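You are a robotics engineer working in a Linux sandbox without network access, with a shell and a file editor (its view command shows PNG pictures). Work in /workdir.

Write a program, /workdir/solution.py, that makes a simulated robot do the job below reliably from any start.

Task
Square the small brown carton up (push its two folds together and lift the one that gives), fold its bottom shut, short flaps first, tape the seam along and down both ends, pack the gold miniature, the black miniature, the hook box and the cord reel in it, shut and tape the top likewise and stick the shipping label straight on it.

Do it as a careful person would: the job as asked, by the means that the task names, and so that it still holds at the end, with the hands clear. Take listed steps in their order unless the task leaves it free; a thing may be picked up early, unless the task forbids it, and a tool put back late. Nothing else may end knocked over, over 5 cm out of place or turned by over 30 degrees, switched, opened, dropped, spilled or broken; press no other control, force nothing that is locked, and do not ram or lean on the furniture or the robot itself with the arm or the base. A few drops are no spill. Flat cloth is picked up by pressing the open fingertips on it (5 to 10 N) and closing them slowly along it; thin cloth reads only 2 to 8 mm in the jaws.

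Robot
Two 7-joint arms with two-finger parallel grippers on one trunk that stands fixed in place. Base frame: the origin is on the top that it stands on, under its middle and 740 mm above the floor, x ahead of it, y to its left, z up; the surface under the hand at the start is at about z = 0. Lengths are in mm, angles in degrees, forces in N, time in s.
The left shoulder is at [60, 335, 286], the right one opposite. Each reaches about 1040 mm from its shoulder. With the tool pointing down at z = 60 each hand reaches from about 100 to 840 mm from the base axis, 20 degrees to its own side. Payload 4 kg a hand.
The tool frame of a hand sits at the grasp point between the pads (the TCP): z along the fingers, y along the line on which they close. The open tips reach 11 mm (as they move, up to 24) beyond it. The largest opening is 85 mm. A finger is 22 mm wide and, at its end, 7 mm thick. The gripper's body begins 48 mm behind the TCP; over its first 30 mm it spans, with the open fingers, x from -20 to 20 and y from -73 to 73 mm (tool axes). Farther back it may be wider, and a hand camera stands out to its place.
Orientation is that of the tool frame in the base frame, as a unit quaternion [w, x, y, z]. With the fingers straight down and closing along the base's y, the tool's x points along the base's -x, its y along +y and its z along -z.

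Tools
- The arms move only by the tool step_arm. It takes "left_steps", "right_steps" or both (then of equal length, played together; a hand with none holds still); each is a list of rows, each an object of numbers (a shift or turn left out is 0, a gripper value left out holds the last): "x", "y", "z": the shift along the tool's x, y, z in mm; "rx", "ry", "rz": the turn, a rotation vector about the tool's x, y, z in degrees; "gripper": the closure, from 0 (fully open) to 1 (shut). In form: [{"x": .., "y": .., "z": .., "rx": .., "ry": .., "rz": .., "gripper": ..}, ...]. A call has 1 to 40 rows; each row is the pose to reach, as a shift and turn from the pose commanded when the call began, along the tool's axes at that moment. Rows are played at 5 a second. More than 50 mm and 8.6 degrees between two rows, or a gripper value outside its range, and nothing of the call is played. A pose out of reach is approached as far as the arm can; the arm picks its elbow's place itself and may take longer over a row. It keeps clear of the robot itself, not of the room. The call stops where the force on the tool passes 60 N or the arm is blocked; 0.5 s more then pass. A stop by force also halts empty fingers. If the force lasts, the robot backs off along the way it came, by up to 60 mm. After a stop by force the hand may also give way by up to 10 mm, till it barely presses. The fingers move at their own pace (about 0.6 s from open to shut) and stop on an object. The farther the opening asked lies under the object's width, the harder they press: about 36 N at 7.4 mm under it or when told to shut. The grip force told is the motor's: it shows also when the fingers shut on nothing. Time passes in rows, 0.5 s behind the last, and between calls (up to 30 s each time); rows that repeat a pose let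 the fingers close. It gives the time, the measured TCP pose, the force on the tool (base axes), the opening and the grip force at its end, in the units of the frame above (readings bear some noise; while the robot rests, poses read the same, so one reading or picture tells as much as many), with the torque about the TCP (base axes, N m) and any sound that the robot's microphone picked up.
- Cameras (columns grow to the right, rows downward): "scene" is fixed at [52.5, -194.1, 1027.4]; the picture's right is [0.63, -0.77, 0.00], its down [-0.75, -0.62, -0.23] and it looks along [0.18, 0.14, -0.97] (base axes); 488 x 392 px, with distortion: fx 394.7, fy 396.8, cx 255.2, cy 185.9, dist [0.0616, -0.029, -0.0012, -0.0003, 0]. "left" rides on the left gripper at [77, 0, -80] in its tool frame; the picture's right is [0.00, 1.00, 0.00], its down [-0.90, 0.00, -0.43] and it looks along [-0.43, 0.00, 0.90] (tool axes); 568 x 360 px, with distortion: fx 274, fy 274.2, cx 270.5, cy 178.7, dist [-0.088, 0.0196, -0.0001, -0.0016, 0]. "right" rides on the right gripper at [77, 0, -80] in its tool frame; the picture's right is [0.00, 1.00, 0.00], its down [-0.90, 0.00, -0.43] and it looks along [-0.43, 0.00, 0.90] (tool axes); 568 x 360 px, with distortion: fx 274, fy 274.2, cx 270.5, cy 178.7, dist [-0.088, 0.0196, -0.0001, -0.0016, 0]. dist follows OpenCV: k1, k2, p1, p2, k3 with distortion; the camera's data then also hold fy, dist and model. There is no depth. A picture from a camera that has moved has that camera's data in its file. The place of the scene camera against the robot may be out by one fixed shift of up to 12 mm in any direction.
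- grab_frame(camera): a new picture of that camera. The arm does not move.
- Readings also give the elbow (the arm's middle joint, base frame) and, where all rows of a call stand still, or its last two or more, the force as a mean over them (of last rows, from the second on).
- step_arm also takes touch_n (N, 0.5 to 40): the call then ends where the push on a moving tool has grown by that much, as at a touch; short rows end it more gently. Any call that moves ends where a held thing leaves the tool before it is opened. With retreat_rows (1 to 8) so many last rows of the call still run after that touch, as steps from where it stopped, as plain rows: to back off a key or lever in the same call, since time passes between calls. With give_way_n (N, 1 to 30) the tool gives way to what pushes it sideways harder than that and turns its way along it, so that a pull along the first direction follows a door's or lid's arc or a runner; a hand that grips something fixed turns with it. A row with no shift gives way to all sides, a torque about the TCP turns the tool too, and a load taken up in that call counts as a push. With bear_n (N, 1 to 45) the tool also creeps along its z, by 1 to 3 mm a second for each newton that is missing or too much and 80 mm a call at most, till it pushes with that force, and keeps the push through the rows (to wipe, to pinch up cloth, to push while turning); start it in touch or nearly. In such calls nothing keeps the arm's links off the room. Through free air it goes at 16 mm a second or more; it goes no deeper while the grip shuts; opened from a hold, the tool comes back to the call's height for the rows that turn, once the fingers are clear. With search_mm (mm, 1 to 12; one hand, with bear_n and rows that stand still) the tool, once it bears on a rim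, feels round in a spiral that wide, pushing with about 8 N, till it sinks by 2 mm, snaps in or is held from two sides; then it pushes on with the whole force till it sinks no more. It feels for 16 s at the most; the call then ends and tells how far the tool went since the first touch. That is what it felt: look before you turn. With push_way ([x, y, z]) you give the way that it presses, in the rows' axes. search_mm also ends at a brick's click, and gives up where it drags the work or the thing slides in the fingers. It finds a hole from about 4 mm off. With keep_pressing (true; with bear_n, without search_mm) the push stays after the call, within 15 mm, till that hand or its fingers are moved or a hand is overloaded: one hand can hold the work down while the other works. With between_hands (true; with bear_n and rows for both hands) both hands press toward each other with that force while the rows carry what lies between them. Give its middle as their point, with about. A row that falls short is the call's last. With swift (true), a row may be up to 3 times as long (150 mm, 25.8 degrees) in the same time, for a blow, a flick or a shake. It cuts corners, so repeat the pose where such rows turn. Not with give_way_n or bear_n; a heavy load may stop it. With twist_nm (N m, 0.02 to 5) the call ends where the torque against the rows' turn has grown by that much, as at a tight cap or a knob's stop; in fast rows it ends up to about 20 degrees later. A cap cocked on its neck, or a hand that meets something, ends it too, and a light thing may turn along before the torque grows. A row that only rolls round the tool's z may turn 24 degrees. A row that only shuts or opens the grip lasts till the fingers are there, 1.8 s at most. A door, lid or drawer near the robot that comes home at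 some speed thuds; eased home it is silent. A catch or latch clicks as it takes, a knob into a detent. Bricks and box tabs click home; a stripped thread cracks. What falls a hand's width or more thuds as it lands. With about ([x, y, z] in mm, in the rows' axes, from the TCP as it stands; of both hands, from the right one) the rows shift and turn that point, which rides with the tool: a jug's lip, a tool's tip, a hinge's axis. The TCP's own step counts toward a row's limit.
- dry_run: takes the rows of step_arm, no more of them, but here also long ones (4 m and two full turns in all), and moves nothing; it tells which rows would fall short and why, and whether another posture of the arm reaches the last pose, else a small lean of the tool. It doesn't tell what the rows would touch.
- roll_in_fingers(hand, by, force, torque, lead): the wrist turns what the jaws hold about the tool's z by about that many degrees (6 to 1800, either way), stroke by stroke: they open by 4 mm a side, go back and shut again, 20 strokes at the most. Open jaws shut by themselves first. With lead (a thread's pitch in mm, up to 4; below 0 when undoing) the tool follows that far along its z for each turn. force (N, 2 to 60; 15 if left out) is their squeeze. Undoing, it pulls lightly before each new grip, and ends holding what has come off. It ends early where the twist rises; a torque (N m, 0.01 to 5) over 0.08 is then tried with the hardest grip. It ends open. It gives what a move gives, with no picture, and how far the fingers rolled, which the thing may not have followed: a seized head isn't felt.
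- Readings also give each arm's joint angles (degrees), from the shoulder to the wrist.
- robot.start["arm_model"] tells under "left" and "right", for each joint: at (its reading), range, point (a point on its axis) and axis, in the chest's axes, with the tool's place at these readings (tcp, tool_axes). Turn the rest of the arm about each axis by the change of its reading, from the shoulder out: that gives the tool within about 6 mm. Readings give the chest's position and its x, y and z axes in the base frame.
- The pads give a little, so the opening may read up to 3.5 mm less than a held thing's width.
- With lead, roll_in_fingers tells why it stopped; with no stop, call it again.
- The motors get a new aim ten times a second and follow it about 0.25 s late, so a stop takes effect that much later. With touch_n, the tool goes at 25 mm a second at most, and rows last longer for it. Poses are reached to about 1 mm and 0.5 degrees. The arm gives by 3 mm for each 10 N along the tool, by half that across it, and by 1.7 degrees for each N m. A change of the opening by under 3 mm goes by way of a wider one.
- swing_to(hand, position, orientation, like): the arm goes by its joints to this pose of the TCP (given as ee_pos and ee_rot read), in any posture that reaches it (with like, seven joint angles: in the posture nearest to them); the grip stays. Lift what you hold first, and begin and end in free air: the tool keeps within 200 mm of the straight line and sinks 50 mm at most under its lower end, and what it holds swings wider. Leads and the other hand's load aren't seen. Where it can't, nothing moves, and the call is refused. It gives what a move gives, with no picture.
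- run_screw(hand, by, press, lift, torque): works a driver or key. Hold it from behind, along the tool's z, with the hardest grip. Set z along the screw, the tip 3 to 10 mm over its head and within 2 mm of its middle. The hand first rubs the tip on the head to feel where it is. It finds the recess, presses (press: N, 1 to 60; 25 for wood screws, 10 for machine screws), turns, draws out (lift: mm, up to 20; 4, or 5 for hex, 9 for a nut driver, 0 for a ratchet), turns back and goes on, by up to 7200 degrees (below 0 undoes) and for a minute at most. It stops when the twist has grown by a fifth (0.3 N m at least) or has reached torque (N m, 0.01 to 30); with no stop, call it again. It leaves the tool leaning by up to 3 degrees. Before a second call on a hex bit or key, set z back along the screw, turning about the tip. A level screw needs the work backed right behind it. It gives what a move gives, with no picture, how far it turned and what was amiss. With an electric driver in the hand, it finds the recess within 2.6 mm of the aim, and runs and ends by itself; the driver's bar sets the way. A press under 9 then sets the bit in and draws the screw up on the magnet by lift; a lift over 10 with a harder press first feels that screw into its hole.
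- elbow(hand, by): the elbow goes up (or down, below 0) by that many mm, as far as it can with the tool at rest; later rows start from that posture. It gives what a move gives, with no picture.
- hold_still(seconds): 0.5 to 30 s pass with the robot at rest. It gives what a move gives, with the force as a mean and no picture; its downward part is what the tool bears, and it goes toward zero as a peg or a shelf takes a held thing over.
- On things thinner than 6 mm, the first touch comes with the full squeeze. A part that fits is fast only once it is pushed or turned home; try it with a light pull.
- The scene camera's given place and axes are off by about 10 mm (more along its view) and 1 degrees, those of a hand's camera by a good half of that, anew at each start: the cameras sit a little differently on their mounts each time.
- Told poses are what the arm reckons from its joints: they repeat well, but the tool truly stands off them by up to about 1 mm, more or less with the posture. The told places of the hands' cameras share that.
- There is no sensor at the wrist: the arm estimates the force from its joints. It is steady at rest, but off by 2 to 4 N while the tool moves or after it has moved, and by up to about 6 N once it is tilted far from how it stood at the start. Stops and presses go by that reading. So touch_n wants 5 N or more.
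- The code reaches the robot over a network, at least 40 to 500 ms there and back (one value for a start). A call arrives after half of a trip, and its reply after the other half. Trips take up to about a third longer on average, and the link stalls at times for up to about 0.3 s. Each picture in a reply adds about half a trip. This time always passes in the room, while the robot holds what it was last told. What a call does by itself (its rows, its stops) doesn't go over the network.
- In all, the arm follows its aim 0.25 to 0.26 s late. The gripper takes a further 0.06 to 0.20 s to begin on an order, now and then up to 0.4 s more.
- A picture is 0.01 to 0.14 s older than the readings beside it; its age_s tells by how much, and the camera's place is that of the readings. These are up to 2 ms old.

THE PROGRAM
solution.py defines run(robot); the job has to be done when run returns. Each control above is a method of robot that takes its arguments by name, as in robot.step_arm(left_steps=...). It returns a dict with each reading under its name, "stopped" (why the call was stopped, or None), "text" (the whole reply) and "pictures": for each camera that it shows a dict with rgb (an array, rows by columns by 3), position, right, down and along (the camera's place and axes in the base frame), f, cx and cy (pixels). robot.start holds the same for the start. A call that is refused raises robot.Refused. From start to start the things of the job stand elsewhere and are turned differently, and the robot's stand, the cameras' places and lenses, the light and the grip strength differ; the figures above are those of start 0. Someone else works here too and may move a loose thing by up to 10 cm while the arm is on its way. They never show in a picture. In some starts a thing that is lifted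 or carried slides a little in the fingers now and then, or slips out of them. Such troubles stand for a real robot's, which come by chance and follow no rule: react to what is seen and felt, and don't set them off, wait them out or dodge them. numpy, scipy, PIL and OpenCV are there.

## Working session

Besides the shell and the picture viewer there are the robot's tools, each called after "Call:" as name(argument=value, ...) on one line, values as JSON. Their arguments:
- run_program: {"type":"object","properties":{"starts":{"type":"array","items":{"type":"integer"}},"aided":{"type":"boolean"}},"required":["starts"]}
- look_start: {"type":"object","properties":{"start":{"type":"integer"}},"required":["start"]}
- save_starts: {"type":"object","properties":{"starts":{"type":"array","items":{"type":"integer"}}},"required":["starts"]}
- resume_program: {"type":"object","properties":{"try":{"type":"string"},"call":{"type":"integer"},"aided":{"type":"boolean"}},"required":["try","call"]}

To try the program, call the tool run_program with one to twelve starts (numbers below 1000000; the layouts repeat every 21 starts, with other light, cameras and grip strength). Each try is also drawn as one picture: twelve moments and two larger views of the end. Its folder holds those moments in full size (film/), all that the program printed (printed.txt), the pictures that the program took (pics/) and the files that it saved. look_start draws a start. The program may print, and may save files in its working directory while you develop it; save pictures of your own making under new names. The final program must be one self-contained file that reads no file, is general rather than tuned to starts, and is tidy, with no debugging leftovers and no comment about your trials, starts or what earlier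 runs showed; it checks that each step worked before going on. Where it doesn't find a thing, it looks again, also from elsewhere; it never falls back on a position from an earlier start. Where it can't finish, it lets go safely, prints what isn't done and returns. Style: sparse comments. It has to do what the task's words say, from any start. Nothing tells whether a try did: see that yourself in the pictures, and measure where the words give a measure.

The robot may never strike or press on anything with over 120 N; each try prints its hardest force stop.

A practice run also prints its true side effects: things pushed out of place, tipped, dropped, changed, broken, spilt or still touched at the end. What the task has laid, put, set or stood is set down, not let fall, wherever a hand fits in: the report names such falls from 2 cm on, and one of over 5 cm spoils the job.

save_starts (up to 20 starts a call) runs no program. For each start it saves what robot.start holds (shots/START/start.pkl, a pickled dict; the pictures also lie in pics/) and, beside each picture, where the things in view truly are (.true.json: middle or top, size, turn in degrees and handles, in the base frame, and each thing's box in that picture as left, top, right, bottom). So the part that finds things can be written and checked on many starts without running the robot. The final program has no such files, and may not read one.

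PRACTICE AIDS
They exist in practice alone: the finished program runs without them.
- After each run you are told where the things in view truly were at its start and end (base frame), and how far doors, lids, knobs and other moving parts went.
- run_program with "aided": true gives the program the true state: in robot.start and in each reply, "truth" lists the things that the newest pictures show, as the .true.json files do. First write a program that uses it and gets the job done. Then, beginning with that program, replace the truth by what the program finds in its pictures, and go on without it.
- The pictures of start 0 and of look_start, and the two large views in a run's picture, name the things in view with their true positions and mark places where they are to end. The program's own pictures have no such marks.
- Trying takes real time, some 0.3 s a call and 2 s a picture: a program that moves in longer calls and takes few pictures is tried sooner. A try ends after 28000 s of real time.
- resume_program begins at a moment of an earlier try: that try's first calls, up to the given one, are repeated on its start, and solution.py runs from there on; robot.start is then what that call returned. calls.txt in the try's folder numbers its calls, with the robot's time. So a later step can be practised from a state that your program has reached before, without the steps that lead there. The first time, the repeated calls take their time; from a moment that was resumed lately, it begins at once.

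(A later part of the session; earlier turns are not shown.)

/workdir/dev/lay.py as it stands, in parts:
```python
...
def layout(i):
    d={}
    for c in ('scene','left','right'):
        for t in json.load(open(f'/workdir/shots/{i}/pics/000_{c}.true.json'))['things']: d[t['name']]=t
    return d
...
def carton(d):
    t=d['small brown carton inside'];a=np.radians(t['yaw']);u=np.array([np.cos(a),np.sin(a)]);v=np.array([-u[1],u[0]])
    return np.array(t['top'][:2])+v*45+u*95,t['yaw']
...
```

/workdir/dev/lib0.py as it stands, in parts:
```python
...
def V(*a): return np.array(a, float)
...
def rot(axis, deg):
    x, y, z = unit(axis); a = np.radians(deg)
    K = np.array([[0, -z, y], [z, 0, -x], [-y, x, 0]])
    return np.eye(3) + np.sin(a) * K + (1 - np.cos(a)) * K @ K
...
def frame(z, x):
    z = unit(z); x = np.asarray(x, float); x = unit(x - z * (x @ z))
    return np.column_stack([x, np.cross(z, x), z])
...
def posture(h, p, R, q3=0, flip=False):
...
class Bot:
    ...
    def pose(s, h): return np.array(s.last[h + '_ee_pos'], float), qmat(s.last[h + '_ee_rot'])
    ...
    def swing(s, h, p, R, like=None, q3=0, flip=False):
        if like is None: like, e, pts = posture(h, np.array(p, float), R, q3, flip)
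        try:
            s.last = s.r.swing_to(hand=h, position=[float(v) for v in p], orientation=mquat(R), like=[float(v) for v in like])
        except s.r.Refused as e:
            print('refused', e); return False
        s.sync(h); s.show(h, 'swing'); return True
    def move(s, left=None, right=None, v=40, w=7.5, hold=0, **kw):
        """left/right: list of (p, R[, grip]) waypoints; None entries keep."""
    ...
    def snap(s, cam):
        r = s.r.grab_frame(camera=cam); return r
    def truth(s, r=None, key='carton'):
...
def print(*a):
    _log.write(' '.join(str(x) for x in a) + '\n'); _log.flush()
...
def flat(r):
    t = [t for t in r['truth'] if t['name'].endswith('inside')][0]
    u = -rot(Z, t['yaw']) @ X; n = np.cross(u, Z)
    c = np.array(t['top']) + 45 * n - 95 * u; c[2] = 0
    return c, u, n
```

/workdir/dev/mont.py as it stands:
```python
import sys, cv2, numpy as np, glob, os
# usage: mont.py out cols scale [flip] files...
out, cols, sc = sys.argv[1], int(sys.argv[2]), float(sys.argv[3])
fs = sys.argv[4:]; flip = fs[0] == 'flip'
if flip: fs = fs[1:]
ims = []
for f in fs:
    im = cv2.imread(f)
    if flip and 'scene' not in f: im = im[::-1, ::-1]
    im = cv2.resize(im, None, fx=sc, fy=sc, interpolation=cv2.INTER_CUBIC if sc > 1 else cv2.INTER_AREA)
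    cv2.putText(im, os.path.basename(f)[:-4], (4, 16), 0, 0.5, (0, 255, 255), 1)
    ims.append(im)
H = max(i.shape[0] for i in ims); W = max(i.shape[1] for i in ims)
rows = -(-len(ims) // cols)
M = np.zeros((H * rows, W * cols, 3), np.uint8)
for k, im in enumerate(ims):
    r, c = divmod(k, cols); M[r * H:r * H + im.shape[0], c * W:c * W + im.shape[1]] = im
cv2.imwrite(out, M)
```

```bash
cd /workdir; cat dev/lib0.py > solution.py; cat >> solution.py <<'EOF'

def run(robot):
    b = Bot(robot)
    r = b.snap('scene'); b.truth(r); c, u, n = flat(r)
    A = c + 205 * u + 20 * n
    RL = frame(-0.3 * u - Z, -n)
    off = RL @ V(0, np.sign(RL[:, 1] @ u) * 22.5, 21)
    b.move(left=[(A + 15 * u + 80 * Z - off, RL, 0.47), (A + 15 * u + 12 * Z - off, RL)])
    b.move(left=(A + 15 * u - 10 * Z - off, RL), touch_n=6, v=2)
    p = A - off; p[2] = b.pose('left')[0][2] + 1
    b.move(left=(p + 15 * u, RL))
    b.move(left=(p - 15 * u, RL), touch_n=8, v=2)
    pl, RL = b.cmd['left']; pr, RR = b.cmd['right']
    C0 = pr + 24 * RR[:, 2] + 11 * u
    def pos(th):
        t = np.radians(th)
        F = np.interp(th, [0, 4, 10, 18, 33, 50, 70, 85], [22, 22, 15, 10, 7, 4, 2, 0]) / 1.2
        R = rot(n, np.interp(th, [40, 80], [0, 28])) @ RR
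        t1 = min(t, np.radians(85))
        back = np.interp(th, [85, 100, 125], [0, 50, 130])
        P = C0 + u * (F / 2 + 220 * (1 - np.cos(t1)) - back)
        dz = np.interp(th, [20, 70], [0, 3])
        return (pl - F / 2 * u + (220 * np.sin(t) - dz) * Z + 220 * (np.cos(t) - np.cos(t1)) * u, RL), (P - R @ V(-11, 0, 24), R)
    def rep():
        for t in b.last['truth']:
            if t['name'].endswith('wall'):
                P = np.array(t['pivot']); print('      ', t['name'][19:], t['now'], 'u %.0f z %.0f' % ((P - A) @ u, P[2]))
    b.move(left=pos(0)[0], right=pos(0)[1], hold=2, v=3)
    for a, e in ((0, 46), (46, 70), (70, 86), (86, 100), (100, 110), (110, 120)):
        w = [pos(t) for t in np.arange(a + 2, e + 1, 2)]
        b.move(left=[x[0] for x in w], right=[x[1] for x in w], hold=2)
        if a == 46: b.snap('scene'); b.snap('right')
        print('plan', e); rep()
    b.snap('scene')
    for th in range(112, 70, -8):
        b.move(left=[(pos(t)[0][0] + Z * min(7, (120 - t)), RL) for t in (th + 6, th + 4, th + 2, th)], hold=1); print('plan', th); rep()
    b.move(left=(b.cmd['left'][0] + 50 * Z, RL), v=5); rep()
    b.last = robot.hold_still(seconds=20); rep()
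    b.truth(b.snap('scene'))
EOF
cat > dev/log.sh <<'EOF'
#!/bin/bash
d=$(ls -d /workdir/runs/* | tail -1); echo $d; ls $d/pics/ | grep png | tr '\n' ' '; echo; cat $d/log.txt | sed 's/  */ /g; s/\[ /[/g; s/ \]/]/g; s/(left hand)//; s/(right hand)//; s/the force on the tool changed.*/TOUCH/' | cut -c1-${1:-220}
EOF
```

```text
(no output)
```

Call:
resume_program(try="010_start8", call=7, aided=true)

```text
start 8: the program ran to its end; ended at 92 s after 24 calls; force stops 0; side effects: fitting bench is still touched; parcel gun is still touched; picture: runs/012_start8/film.png
truly, at the start (base frame, mm): gold miniature middle [143.0, 219.0, 51.0], turned 89.0 degrees; small brown carton inside top [70.0, -71.0, 99.0], turned -90.0 degrees; black miniature middle [208.0, 217.0, 51.0], turned 89.0 degrees; hook box middle [356.0, 213.0, 24.0], turned 89.0 degrees; cord reel middle [277.0, 215.0, 30.0], turned 89.0 degrees; shipping label middle [339.0, -346.0, 75.0], turned -90.0 degrees; carton leaflet middle [540.0, -166.0, 133.0], turned -90.0 degrees; label feeder middle [365.0, -346.0, 38.0], turned -90.0 degrees; small brown carton front top flap middle [214.0, -71.0, 2.0], turned to 0.0 degrees (shut 90.0, open 0.0); small brown carton left top flap middle [210.0, -56.0, 9.0], turned to 0.0 degrees (shut 90.0, open 0.0); small brown carton back top flap middle [214.0, -261.0, 12.0], turned to 0.0 degrees (shut 90.0, open 0.0); order board middle [253.0, 216.0, 6.0], turned 89.0 degrees; blue team shirt middle [654.0, 221.0, 31.0], its own corners (two of the hem, then the upper outer ends) [[686.0, 232.0, 9.0], [660.0, 239.0, 1.0], [596.0, 307.0, 1.0], [681.0, 121.0, 2.0]], the middle of its top edge [610.0, 204.0, 2.0], 21% lying open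; small brown carton left wall middle [115.0, -56.0, 9.0], turned to 2.0 degrees (shut 90.0, open 0.0); small brown carton back wall middle [115.0, -261.0, 12.0], turned to 178.0 degrees (shut 90.0, open 0.0)
truly, at the end (base frame, mm): small brown carton middle [314.0, 73.0, 70.0], turned -117.0 degrees; gold miniature middle [143.0, 219.0, 51.0], turned 89.0 degrees; small brown carton inside top [247.0, 40.0, 146.0], turned -117.0 degrees; black miniature middle [208.0, 217.0, 51.0], turned 89.0 degrees; hook box middle [356.0, 213.0, 24.0], turned 89.0 degrees; cord reel middle [277.0, 215.0, 30.0], turned 89.0 degrees; shipping label middle [341.0, -349.0, 75.0], turned -86.0 degrees; small brown carton left wall middle [310.0, 64.0, 142.0], turned to 38.3 degrees (shut 90.0, open 0.0); small brown carton left top flap middle [394.0, 21.0, 142.0], turned to 0.0 degrees (shut 90.0, open 0.0); label feeder middle [366.0, -345.0, 38.0], turned -91.0 degrees; red tape gun middle [117.0, -505.0, 29.0], turned 4.0 degrees; small brown carton left bottom flap middle [225.0, 107.0, 142.0], turned to 0.1 degrees (shut 90.0, open 0.0); small brown carton back top flap middle [314.0, -143.0, 73.0], turned to 0.0 degrees (shut 90.0, open 0.0); small brown carton back wall middle [226.0, -98.0, 73.0], turned to 141.7 degrees (shut 90.0, open 0.0); small brown carton right wall middle [231.0, -90.0, 2.0], turned to 38.3 degrees (shut 90.0, open 0.0); small brown carton front top flap middle [402.0, 28.0, 70.0], turned to 0.0 degrees (shut 90.0, open 0.0)
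truly, parts that move: small brown carton front top flap turns from 90 (shut) to 0 (open) degrees: 0 at the start, 0 to 0 on the way, 0 at the end; small brown carton left top flap turns from 90 (shut) to 0 (open) degrees: 0 at the start, 0 to 0 on the way, 0 at the end; small brown carton back top flap turns from 90 (shut) to 0 (open) degrees: 0 at the start, 0 to 0 on the way, 0 at the end; small brown carton left wall turns from 90 (shut) to 0 (open) degrees: 2 at the start, 2 to 119.8 on the way, 38.3 at the end; small brown carton back wall turns from 90 (shut) to 0 (open) degrees: 178 at the start, 60.2 to 178 on the way, 141.7 at the end; small brown carton left bottom flap turns from 90 (shut) to 0 (open) degrees: 0 at the start, 0 to 0.1 on the way, 0.1 at the end; small brown carton front bottom flap turns from 90 (shut) to 0 (open) degrees: 0 at the start, 0 to 0.1 on the way, 0.1 at the end; small brown carton back bottom flap turns from 90 (shut) to 0 (open) degrees: 0 at the start, 0 to 0 on the way, 0 at the end
```

```bash
cd /workdir; bash dev/log.sh 200
```

```text
/workdir/runs/012_start8
013_scene.png 024_scene.png 025_right.png 031_scene.png 043_scene.png 
 T back bottom flap=0; back top flap=0; back wall=178; front bottom flap=0; front top flap=0; inside:[199.0, -56.0, 99.0] yaw -117.0 tilt None; left bottom flap=0; left top flap=0; left wall=2
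 32.4 move l p [306.7 12.9 38.5] d [0.1 0.9 -0.1] F [-0.5 -0.5 1.9] w 44.8 q [17 42 -32 120 13 20 153] 
 34.5 move l p [307.1 13.4 28.4] d [0. 0. 0.] F [-3.4 -0.8 3.1] w 44.8 q [18 43 -31 120 14 18 153] in row 8 : TOUCH
 35.3 move l p [306.3 11.3 29.6] d [-0.3 -0.7 0.2] F [-1.5 0.2 1.7] w 44.8 q [18 43 -31 120 14 18 153] 
 38.5 move l p [297.3 -5.3 29.4] d [0. 0. 0.] F [0.2 1.6 0.7] w 45.1 q [22 43 -30 119 14 18 150] in row 13 : TOUCH
 40.3 move l p [297.9 -4.5 29.3] d [4.8 9. -0.1] F [7.2 16.4 5.1] w 49.2 q [23 42 -29 118 14 19 149] 
 40.3 move r p [150.8 -379.1 25.9] d [-1.9 -6.2 0.5] F [-9.4 -18.8 1.3] w 0.0 q [-24 42 3 139 -2 33 -88] 
 45.9 move l p [298.1 -4. 187.1] d [1.7 3. 1.] F [2.9 4.5 3.8] w 46.2 q [10 25 -45 110 4 45 153] 
 45.9 move r p [178.2 -323.8 24.4] d [-1.1 -3. -0.2] F [-4.8 -8.2 0.4] w 0.0 q [-22 43 -4 138 -10 33 -88] 
plan 46
 left wall 47.9 u -191 z 169
 back wall 132.1 u -344 z 11
 49.7 move l p [298.4 -4.6 235.8] d [1.5 1.4 2.7] F [-0.3 2.6 8.] w 45.9 q [7 21 -48 104 1 54 155] 
 49.7 move r p [209.4 -260.9 24.5] d [-2.4 -3.9 4.3] F [-5.6 -10.9 11.8] w 0.0 q [-34 49 -20 137 -17 29 -78] 
plan 70
 left wall 72.1 u -192 z 219
 back wall 107.9 u -269 z 13
 52.5 move l p [296.5 -7.9 248.7] d [0.9 0.8 2.8] F [-0.9 1.3 6.1] w 45.5 q [7 20 -48 103 1 56 154] 
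 52.5 move r p [229.5 -217.7 24.3] d [-5.1 -5.4 6.4] F [-6.5 -18.7 19.3] w 0.0 q [-35 54 -27 136 -22 26 -74] 
plan 86
 left wall 87.6 u -197 z 234
 back wall 92.4 u -219 z 16
 right wall 87.6 u -31 z 3
 54.9 move l p [271.3 -56.2 245.2] d [0. 0.2 2.1] F [-0.4 -0.8 6.1] w 46.2 q [16 23 -47 100 4 54 145] 
 54.9 move r p [212.5 -249.8 24.2] d [-0.9 4. 6.3] F [5.1 10.1 18.7] w 0.0 q [-42 54 -24 138 -18 28 -69] 
plan 100
 left wall 99.4 u -256 z 221
 back wall 80.6 u -221 z 4
 right wall 99.4 u -31 z 4
 56.8 move l p [254.3 -88.7 234.6] d [-0.1 0.7 1.5] F [0.7 -0.9 4.4] w 46.6 q [24 25 -44 99 5 52 140] 
 56.8 move r p [197.4 -278.1 24.3] d [-1.5 4.3 6.4] F [4.8 10.1 18.5] w 0.0 q [-46 53 -20 138 -14 30 -66] 
plan 110
 left wall 109.7 u -294 z 211
 back wall 70.3 u -221 z 4
 right wall 109.7 u -31 z 4
 58.8 move l p [238.1 -119.3 217.9] d [-0.6 1.1 1.] F [0.6 -2.7 5.7] w 46.6 q [31 28 -42 97 8 50 135] 
 58.8 move r p [182.9 -306.4 24.4] d [-1.5 4.5 6.5] F [5.4 9.8 17.5] w 0.0 q [-50 52 -18 137 -10 33 -64] 
plan 120
 left wall 119.8 u -330 z 195
 back wall 60.2 u -221 z 4
 right wall 119.8 u -31 z 4
 60.5 move l p [250.4 -94.7 238.6] d [-0.8 1.1 1.2] F [-1.6 -2.1 3.] w 45.1 q [25 26 -44 98 6 53 139] 
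plan 112
 left wall 110.0 u -296 z 210
 back wall 70.0 u -221 z 4
 62.0 move l p [263.9 -68.6 247.6] d [-0.5 1.2 0.7] F [1.1 -1.9 3.5] w 45.1 q [20 23 -46 99 4 55 144] 
plan 104
 left wall 101.7 u -265 z 219
 back wall 78.3 u -221 z 4
 63.6 move l p [278.2 -41.3 252.2] d [0. 1.6 0.] F [-0.8 0.6 3.2] w 45.1 q [14 22 -47 101 2 56 149] 
plan 96
 left wall 93.5 u -234 z 223
 back wall 86.5 u -221 z 4
 65.2 move l p [292.1 -14.1 253.3] d [0. 1.4 0.] F [0.1 -0.3 2.7] w 45.1 q [8 20 -48 102 0 56 154] 
plan 88
 left wall 85.3 u -202 z 223
 back wall 94.7 u -221 z 4
 66.7 move l p [297.4 -4.1 252.3] d [0.2 1.4 2.2] F [-1.6 0. 6.2] w 45.1 q [6 20 -48 103 0 57 156] 
plan 80
 left wall 81.9 u -190 z 222
 back wall 98.1 u -221 z 4
 68.3 move l p [297. -5.1 244.1] d [0. 0.8 1.5] F [-0.2 1.1 4.1] w 48.1 q [7 21 -48 104 0 55 155] 
plan 72
 left wall 84.8 u -201 z 223
 back wall 95.2 u -221 z 4
 71.0 move l p [296.7 -4.7 293.1] d [-0.3 1.2 0.5] F [-0.1 -2.1 1.8] w 45.1 q [4 17 -50 98 -2 64 156] 
 left wall 38.3 u -48 z 140
 back wall 141.7 u -220 z 4
 right wall 38.3 u -31 z 4
 left wall 38.3 u -48 z 140
 back wall 141.7 u -220 z 4
 right wall 38.3 u -31 z 4
 T back top flap=0; back wall=142; body:[314.0, 73.0, 70.0] yaw -117.0 tilt 38; inside:[247.0, 40.0, 146.0] yaw -117.0 tilt None; left bottom flap=0; left top flap=0; left wall=38; right top flap=0; r
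```

```bash
cd /workdir; python3 dev/lay.py; python3 - <<'EOF'
import sys; sys.path.insert(0,'dev')
from lay import *
for i in range(20):
    d=layout(i); c,y=carton(d)
    f=lambda n:(' '.join('%4.0f'%v for v in d[n]['centre'][:2])+' %4.0f'%d[n]['yaw']) if n in d else ' '*14
    print('%2d'%i,'C %4.0f %4.0f %4.0f'%(*c,y),'|F',f('label feeder'),'|L',f('carton leaflet'),'|B',f('order board'),'|G',f('red tape gun'),'|g',f('gold miniature'))
EOF
```

```text
 0 C  119 -198  -98 |F  338 -310  -86 |L  583 -138  -88 |B  154  194   89 |G                |g   44  195   89
 1 C  149 -158  -99 |F  349 -320  -99 |L  578 -120  -85 |B  391  228  -71 |G                |g  495  265  -71
 2 C  136 -187 -100 |F  349 -307  -92 |L  559 -202  -97 |B  299  165  -95 |G                |g  409  155  -95
 3 C  116 -171 -121 |F  349 -328  -88 |L  575 -177  -82 |B  232  212 -180 |G                |g  233  102 -180
 4 C  152 -194  -93 |F  365 -308  -91 |L  583 -163  -87 |B  304  183  -14 |G                |g  329  290  -14
 5 C  115 -166  -90 |F  365 -346  -90 |L  540 -166  -90 |B  251  212 -150 |G                |g  305  116 -150
 6 C  129 -231 -101 |F  342 -360 -102 |L  538 -243  -94 |B  246  205  -93 |G                |g  355  199  -93
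 7 C  152 -210 -101 |F  364 -344  -92 |L  564 -176  -87 |B  266  164  -75 |G                |g  373  191  -75
 8 C  115 -166  -90 |F  365 -346  -90 |L  540 -166  -90 |B  253  216   89 |G                |g  143  219   89
 9 C  115 -166  -90 |F  365 -346  -90 |L  540 -166  -90 |B  371  190  -63 |G                |g  469  240  -63
10 C  116 -224  -94 |F  347 -363  -83 |L  568 -243  -90 |B                |G  200 -533    1 |g  278  171  -77
11 C  146 -126  -96 |F  355 -323  -84 |L  536  -96  -90 |B  320  195  172 |G                |g  305   86  172
12 C  115 -166  -90 |F  365 -346  -90 |L  540 -166  -90 |B  335  215   51 |G                |g  250  284   51
13 C  115 -166  -90 |F  365 -346  -90 |L  540 -166  -90 |B  301  172   94 |G                |g  191  164   94
14 C  135 -141 -104 |F  346 -267  -93 |L  570  -52  -90 |B  219  187  -95 |G                |g  329  177  -95
15 C  121 -190 -107 |F  355 -326  -88 |L  563 -140  -99 |B  253  208  152 |G                |g  202  111  152
16 C  115 -166  -90 |F  365 -346  -90 |L  540 -166  -90 |B  370  206  -15 |G                |g  398  312  -15
17 C  119 -190 -104 |F  350 -315  -84 |L  558 -111  -93 |B  267  223  -83 |G                |g  376  236  -83
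18 C  115 -166  -90 |F  365 -346  -90 |L  540 -166  -90 |B  260  161   93 |G                |g  150  155   93
19 C  121 -214  -98 |F  365 -346  -90 |L  579 -137  -83 |B  264  162 -110 |G                |g  368  125 -110
```

View /workdir/a.png

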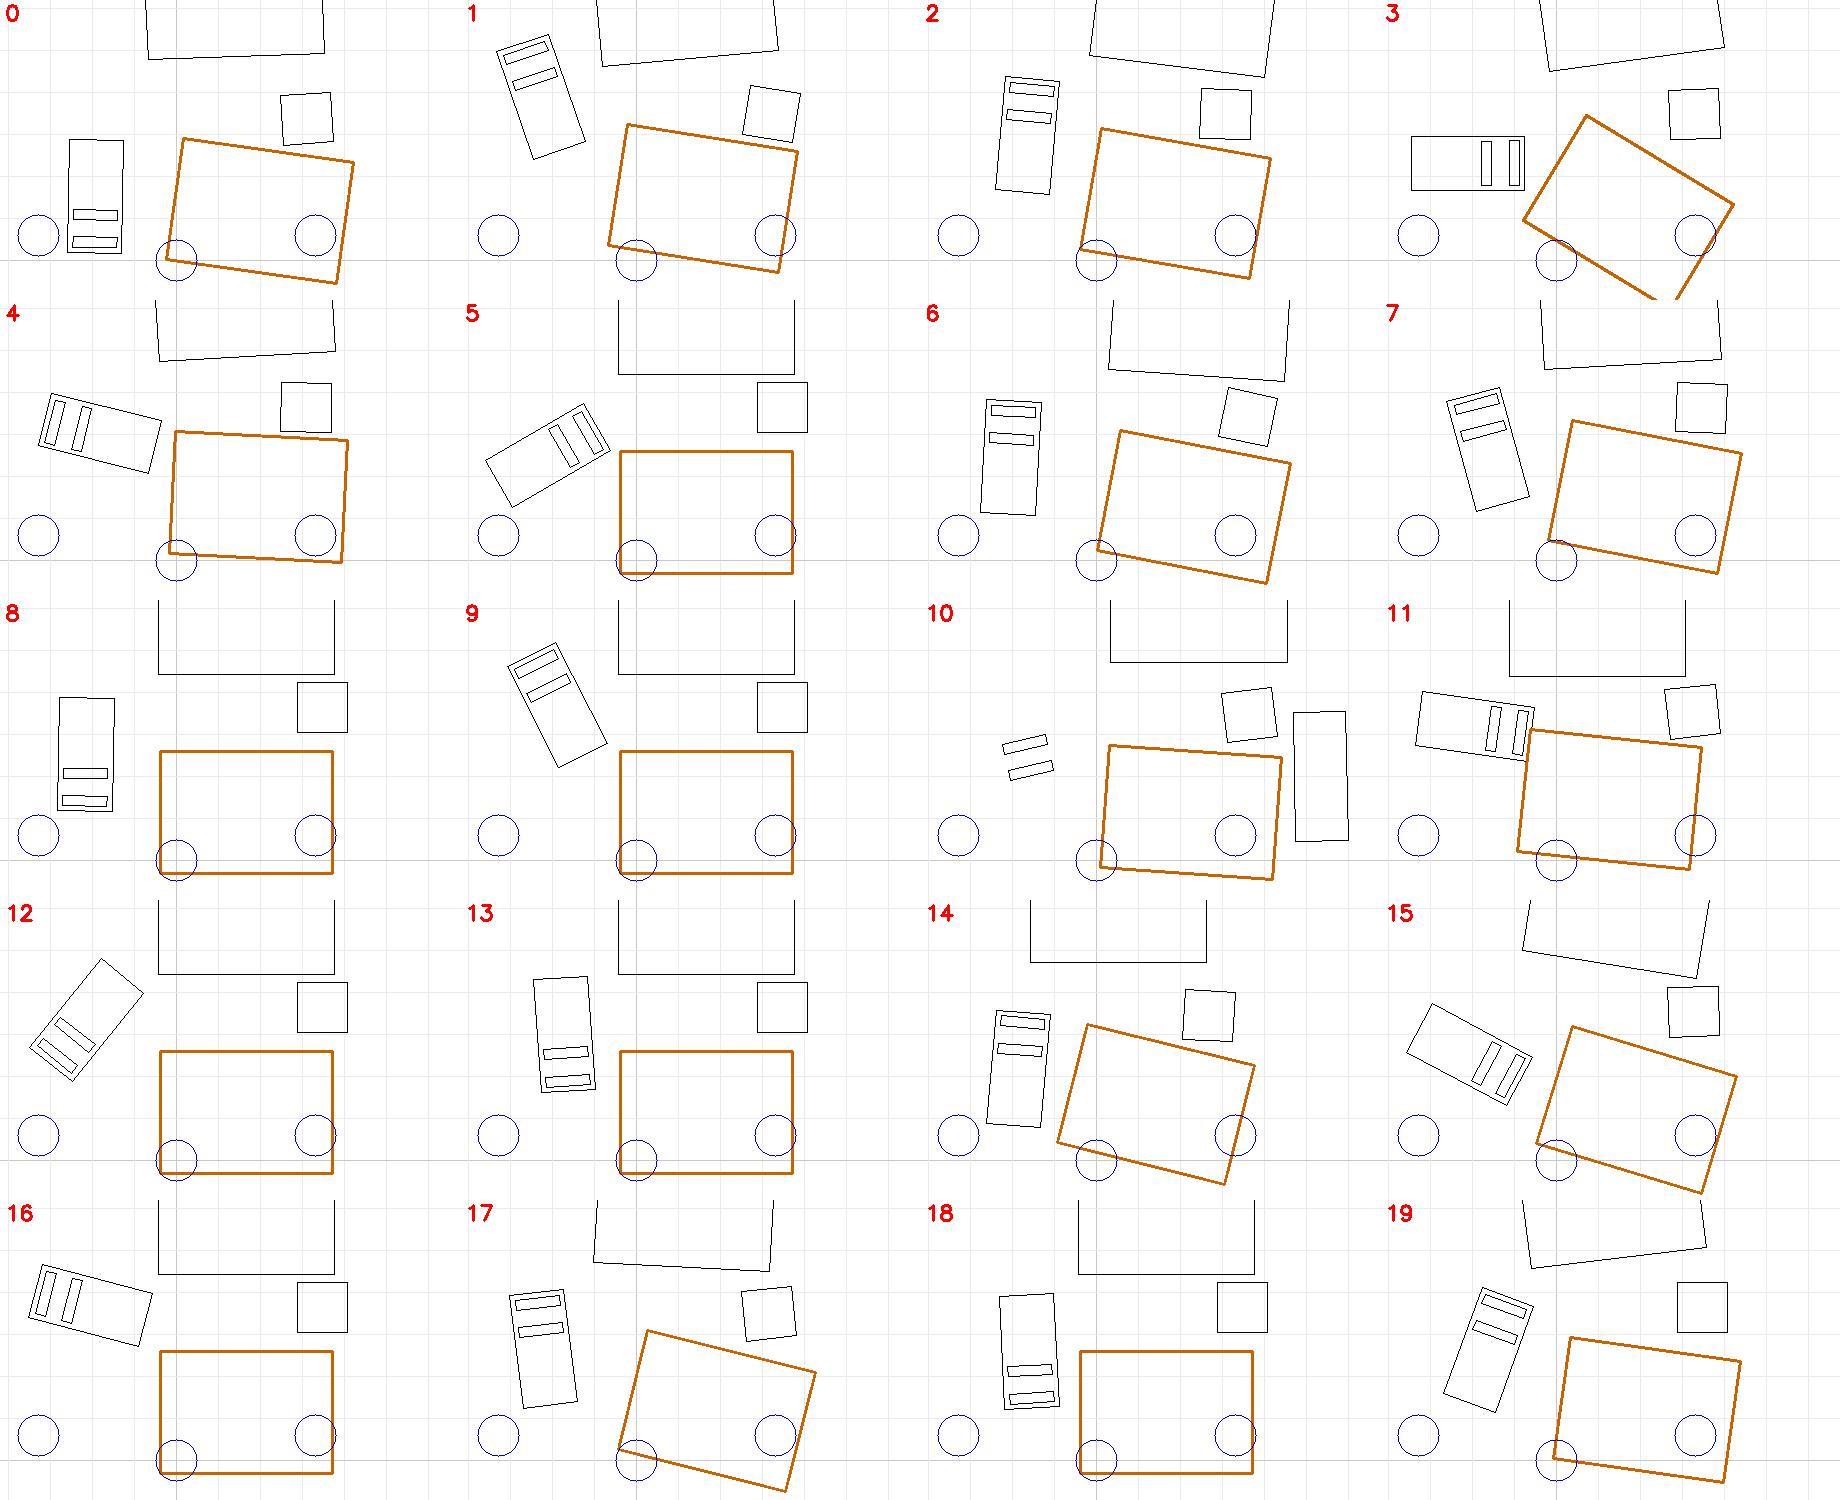

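```bash
cd /workdir; cat >> dev/lib0.py <<'EOF'

def rep(b, r=None, keys=('wall', 'flap')):
    r = r or b.last; out = []
    for t in r.get('truth', []):
        nm = t['name']
        if not nm.startswith('small brown'): continue
        nm = nm[19:]
        if nm == '': out.append(f"body {t['centre']} yaw {t['yaw']} tilt {t.get('tilt')}")
        elif nm == 'inside': out.append(f"in {t['top']} {t['yaw']}")
        elif 'wall' in nm: out.append(f"{nm[0]}W={t['now']:.0f}")
        elif 'flap' in nm and abs(t['now']) > 1.5: out.append(f"{nm[0]}{nm.split()[1][0].upper()}={t['now']:.0f}")
    print('   T', ' '.join(sorted(out)))
def parts(r): return {t['name'][19:]: t for t in r['truth'] if t['name'].startswith('small brown')}
EOF
cat > /tmp/t.py <<'EOF'
import os; os.chdir('/tmp')
exec(open('/workdir/dev/lib0.py').read().split("_log = open")[0])
def tip(p, R, d=24.): return np.array(p, float) - R[:, 2] * d
for h,s,y in (('left',1,29),('right',-1,-169)):
  for al in (0,20):
    for roll in (0,45,90,180,270):
        R=rot(X,s*al)@rot(Y,roll)@frame(-s*Y,-X)
        p=tip(V(290,y,172),R,11)
        for q3 in (0,):
            q,e,pts=posture(h,p,R,q3)
            print(h,al,roll,np.round(q),round(e,4),pts[3].round())
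EOF
python3 /tmp/t.py
```

```text
left 0 0 [ -5.  68.   0. 142. -86.  87. -60.] 0.0 [448. 370. 443.]
left 0 45 [  -5.   68.    0.  142.  -86.   87. -105.] 0.0 [448. 370. 443.]
left 0 90 [  -5.   68.    0.  142.  -86.   87. -150.] 0.0 [448. 370. 443.]
left 0 180 [ -5.  68.   0. 142. -86.  87. 120.] 0.0 [448. 370. 443.]
left 0 270 [ -5.  68.   0. 142. -86.  87.  30.] 0.0 [448. 370. 443.]
left 20 0 [ -0.  44.   0. 147.  86. -70. 102.] 0.0 [351. 337. 590.]
left 20 45 [ -0.  44.   0. 147.  86. -70.  57.] 0.0 [351. 337. 590.]
left 20 90 [ -0.  44.   0. 147.  86. -70.  12.] 0.0 [351. 337. 590.]
left 20 180 [ -0.  44.   0. 147.  86. -70. -78.] 0.0 [351. 337. 590.]
left 20 270 [  -0.   44.    0.  147.   86.  -70. -168.] 0.0 [351. 337. 590.]
right 0 0 [-35.  64.   0. 134. -56.  80. -75.] 0.0 [ 367. -551.  471.]
right 0 45 [ -35.   64.    0.  134.  -56.   80. -120.] 0.0 [ 367. -551.  471.]
right 0 90 [ -35.   64.    0.  134.  -56.   80. -165.] 0.0 [ 367. -551.  471.]
right 0 180 [-35.  64.   0. 134. -56.  80. 105.] 0.0 [ 367. -551.  471.]
right 0 270 [-35.  64.   0. 134. -56.  80.  15.] 0.0 [ 367. -551.  471.]
right 20 0 [-32.  43.   0. 140. -59.  69. -87.] 0.0 [ 300. -484.  596.]
right 20 45 [ -32.   43.    0.  140.  -59.   69. -132.] 0.0 [ 300. -484.  596.]
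right 20 90 [ -32.   43.    0.  140.  -59.   69. -177.] 0.0 [ 300. -484.  596.]
right 20 180 [-32.  43.   0. 140. -59.  69.  93.] 0.0 [ 300. -484.  596.]
right 20 270 [-32.  43.   0. 140. -59.  69.   3.] 0.0 [ 300. -484.  596.]
```

```bash
cd /workdir; ls runs/00[2-5]*/pics/*.png; python3 - <<'EOF'
import json,glob
for f in sorted(glob.glob('/workdir/runs/00[2-5]*/pics/*.json'))[:0]: print(f)
d=json.load(open('/workdir/shots/10/pics/000_scene.true.json'))
print([t for t in d['things'] if 'gun' in t['name']])
EOF
```

```text
runs/002_start8/pics/000_left.png
runs/002_start8/pics/000_right.png
runs/002_start8/pics/000_scene.png
runs/002_start8/pics/002_right.png
runs/002_start8/pics/005_right.png
runs/002_start8/pics/007_right.png
runs/002_start8/pics/010_right.png
runs/002_start8/pics/013_right.png
runs/002_start8/pics/015_right.png
runs/002_start8/pics/017_right.png
runs/002_start8/pics/020_right.png
runs/002_start8/pics/023_left.png
runs/002_start8/pics/025_left.png
runs/002_start8/pics/026_scene.png
runs/003_start8/pics/000_left.png
runs/003_start8/pics/000_right.png
runs/003_start8/pics/000_scene.png
runs/003_start8/pics/005_scene.png
runs/003_start8/pics/008_scene.png
runs/003_start8/pics/010_scene.png
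runs/003_start8/pics/012_scene.png
runs/003_start8/pics/014_scene.png
runs/003_start8/pics/015_right.png
runs/004_start8/pics/000_left.png
runs/004_start8/pics/000_right.png
runs/004_start8/pics/000_scene.png
runs/004_start8/pics/008_scene.png
runs/004_start8/pics/014_scene.png
runs/004_start8/pics/015_right.png
runs/004_start8/pics/016_left.png
runs/004_start8/pics/021_scene.png
runs/005_start8/pics/000_left.png
runs/005_start8/pics/000_right.png
runs/005_start8/pics/000_scene.png
runs/005_start8/pics/009_scene.png
runs/005_start8/pics/019_scene.png
runs/005_start8/pics/020_right.png
runs/005_start8/pics/021_left.png
runs/005_start8/pics/024_scene.png
runs/005_start8/pics/026_scene.png
runs/005_start8/pics/028_scene.png
runs/005_start8/pics/030_scene.png
runs/005_start8/pics/031_right.png
runs/005_start8/pics/032_left.png
[{'name': 'red tape gun', 'centre': [200.0, -533.0, 29.0], 'size': [307.0, 125.0, 58.0], 'yaw': 1.0, 'tilt': 0, 'foot_top_z': [0.0, 58.0], 'handles': [[107.0, -552.0, 29.0]], 'box': [391, 48, 455, 159]}]
```

```bash
cd /workdir; python3 dev/mont.py a.png 3 1 runs/002_start8/pics/0{02,05,07,10,13,15,17,20}_right.png runs/002_start8/pics/023_left.png
```

```text
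(no output)
```

View /workdir/a.png

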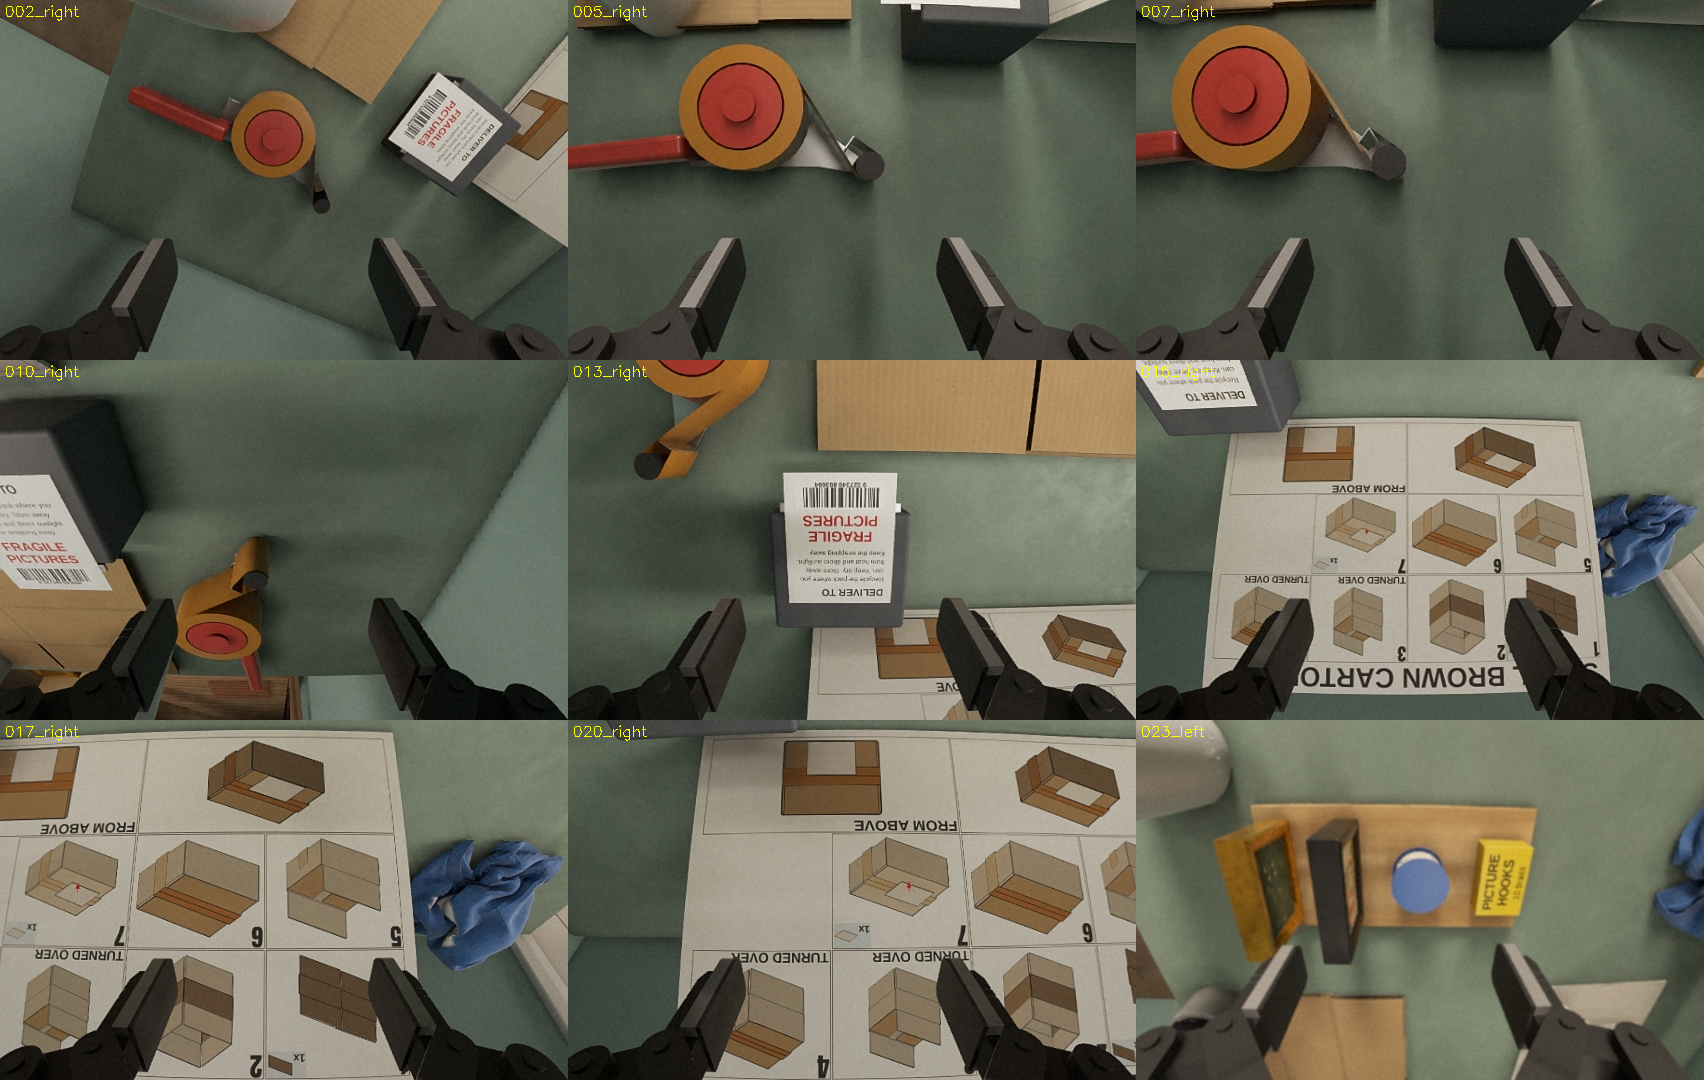

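```bash
cd /workdir; python3 - <<'EOF'
import cv2, numpy as np
def c(f,x0,y0,x1,y1,s):
    im=cv2.imread(f'runs/002_start8/pics/{f}_right.png')[y0:y1,x0:x1]
    im=np.clip((im/255.)**0.7*255,0,255).astype(np.uint8)
    return cv2.resize(im,(700,500),interpolation=cv2.INTER_CUBIC)
cv2.imwrite('a.png',np.vstack([np.hstack([c('005',190,80,344,190,0),c('007',150,75,304,185,0)]),np.hstack([c('002',110,60,350,231,0),c('013',30,10,198,130,0)])]))
EOF
```

```text
(no output)
```

View /workdir/a.png

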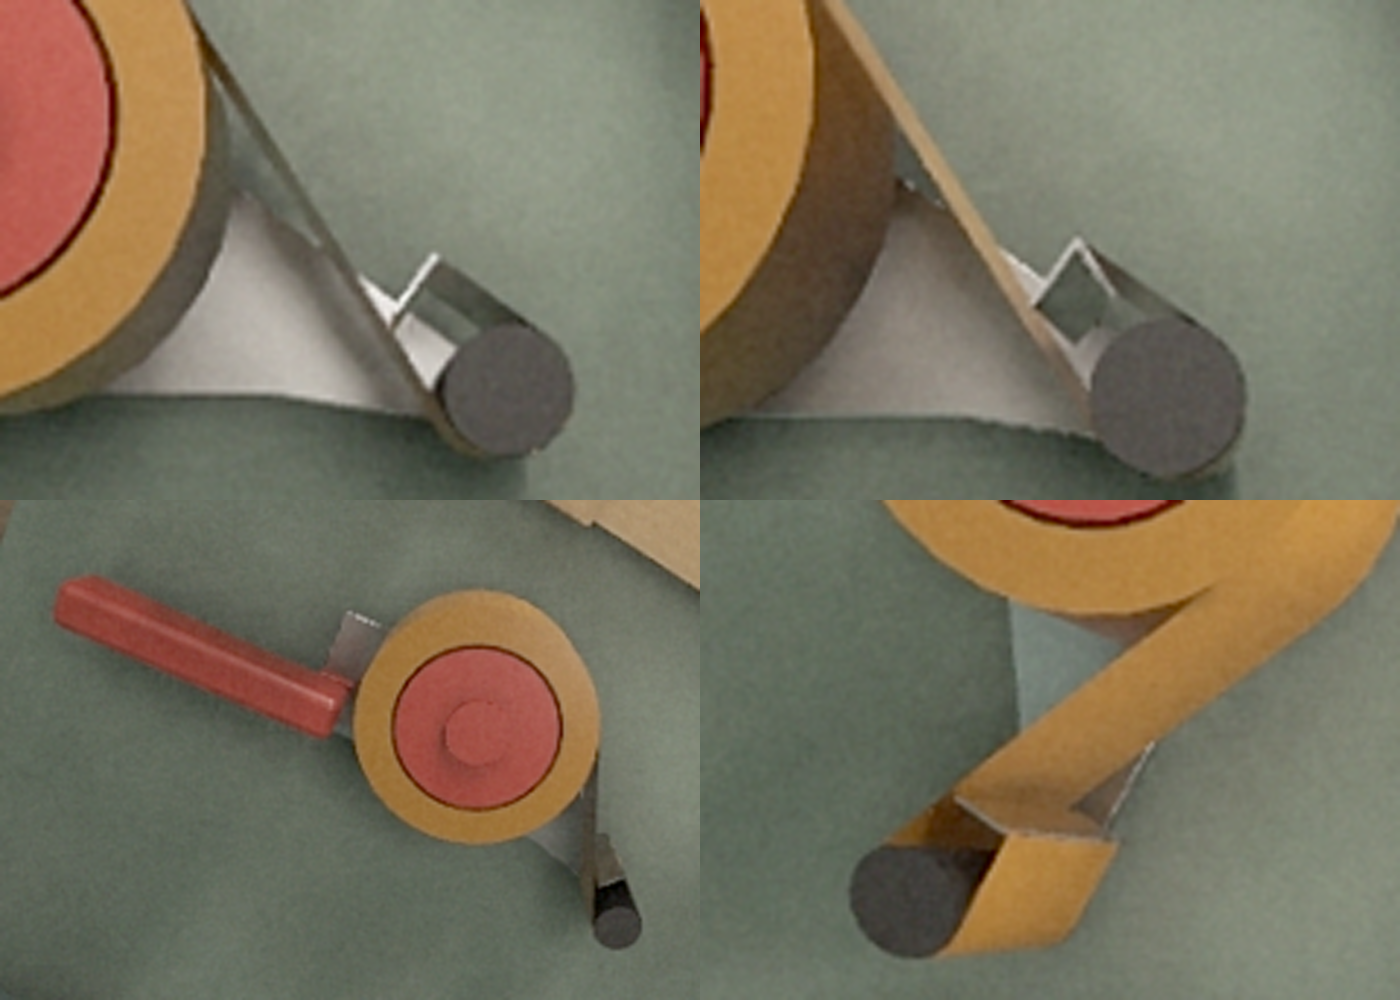

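```bash
cd /workdir; cat runs/002_start8/pics/002_right.json; cat > dev/cam.py <<'EOF'
import json, numpy as np, cv2
def load(f):
    d=json.load(open(f.replace('.png','.json'))); d['rgb']=cv2.imread(f)[:,:,::-1].copy(); return d
def proj(c,P):
    P=np.asarray(P,float); R=np.array([c['right'],c['down'],c['along']]); q=(P-np.array(c['position']))@R.T
    x=q[...,0]/q[...,2]; y=q[...,1]/q[...,2]; k1,k2,p1,p2,k3=c['dist']; r=x*x+y*y; s=1+r*(k1+r*(k2+r*k3))
    return np.stack([c['f']*(x*s+2*p1*x*y+p2*(r+2*x*x))+c['cx'], c['fy']*(y*s+p1*(r+2*y*y)+2*p2*x*y)+c['cy']],-1)
def rect(c,o,ex,ey,w,h,s):
    i,j=np.meshgrid((np.arange(w)-w/2)/s,(np.arange(h)-h/2)/s)
    uv=proj(c,np.array(o)+i[...,None]*ex+j[...,None]*ey).astype(np.float32)
    return cv2.remap(c['rgb'],uv[...,0],uv[...,1],cv2.INTER_CUBIC)
EOF
python3 - <<'EOF'
import sys; sys.path.insert(0,'/workdir/dev')
from cam import *
a=np.radians(5); ex=np.array([np.cos(a),np.sin(a),0]); ey=np.array([np.sin(a),-np.cos(a),0])
ims=[]
for f,z in (('002',53),('002',41),('005',53)):
    c=load(f'/workdir/runs/002_start8/pics/{f}_right.png'); print(c['position'])
    im=rect(c,[130,-481,z],ex,ey,1400,560,4).copy()
    for g in range(-160,161,20):
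        cv2.line(im,(700+g*4,0),(700+g*4,560),(255,255,0) if g==0 else (130,130,130),1); cv2.putText(im,str(g),(702+g*4,12),0,.4,(255,255,255))
    for g in range(-60,61,20):
        cv2.line(im,(0,280-g*4),(1400,280-g*4),(255,255,0) if g==0 else (130,130,130),1); cv2.putText(im,str(g),(2,278-g*4),0,.4,(255,255,255))
    ims.append(im)
cv2.imwrite('/workdir/a.png',np.vstack(ims)[:,:,::-1])
EOF
```

```text
{"position": [113.9, -384.4, 391.2], "right": [0.8639, 0.5037, -0.0002], "down": [0.4547, -0.7796, 0.4306], "along": [0.2167, -0.3721, -0.9026], "f": 274.0, "cx": 270.5, "cy": 178.7, "fy": 274.2, "dist": [-0.088, 0.0196, -0.0001, -0.0016, 0], "model": "radial", "age_s": 0.032}[113.9, -384.4, 391.2]
[113.9, -384.4, 391.2]
[250.5, -531.3, 280.3]
```

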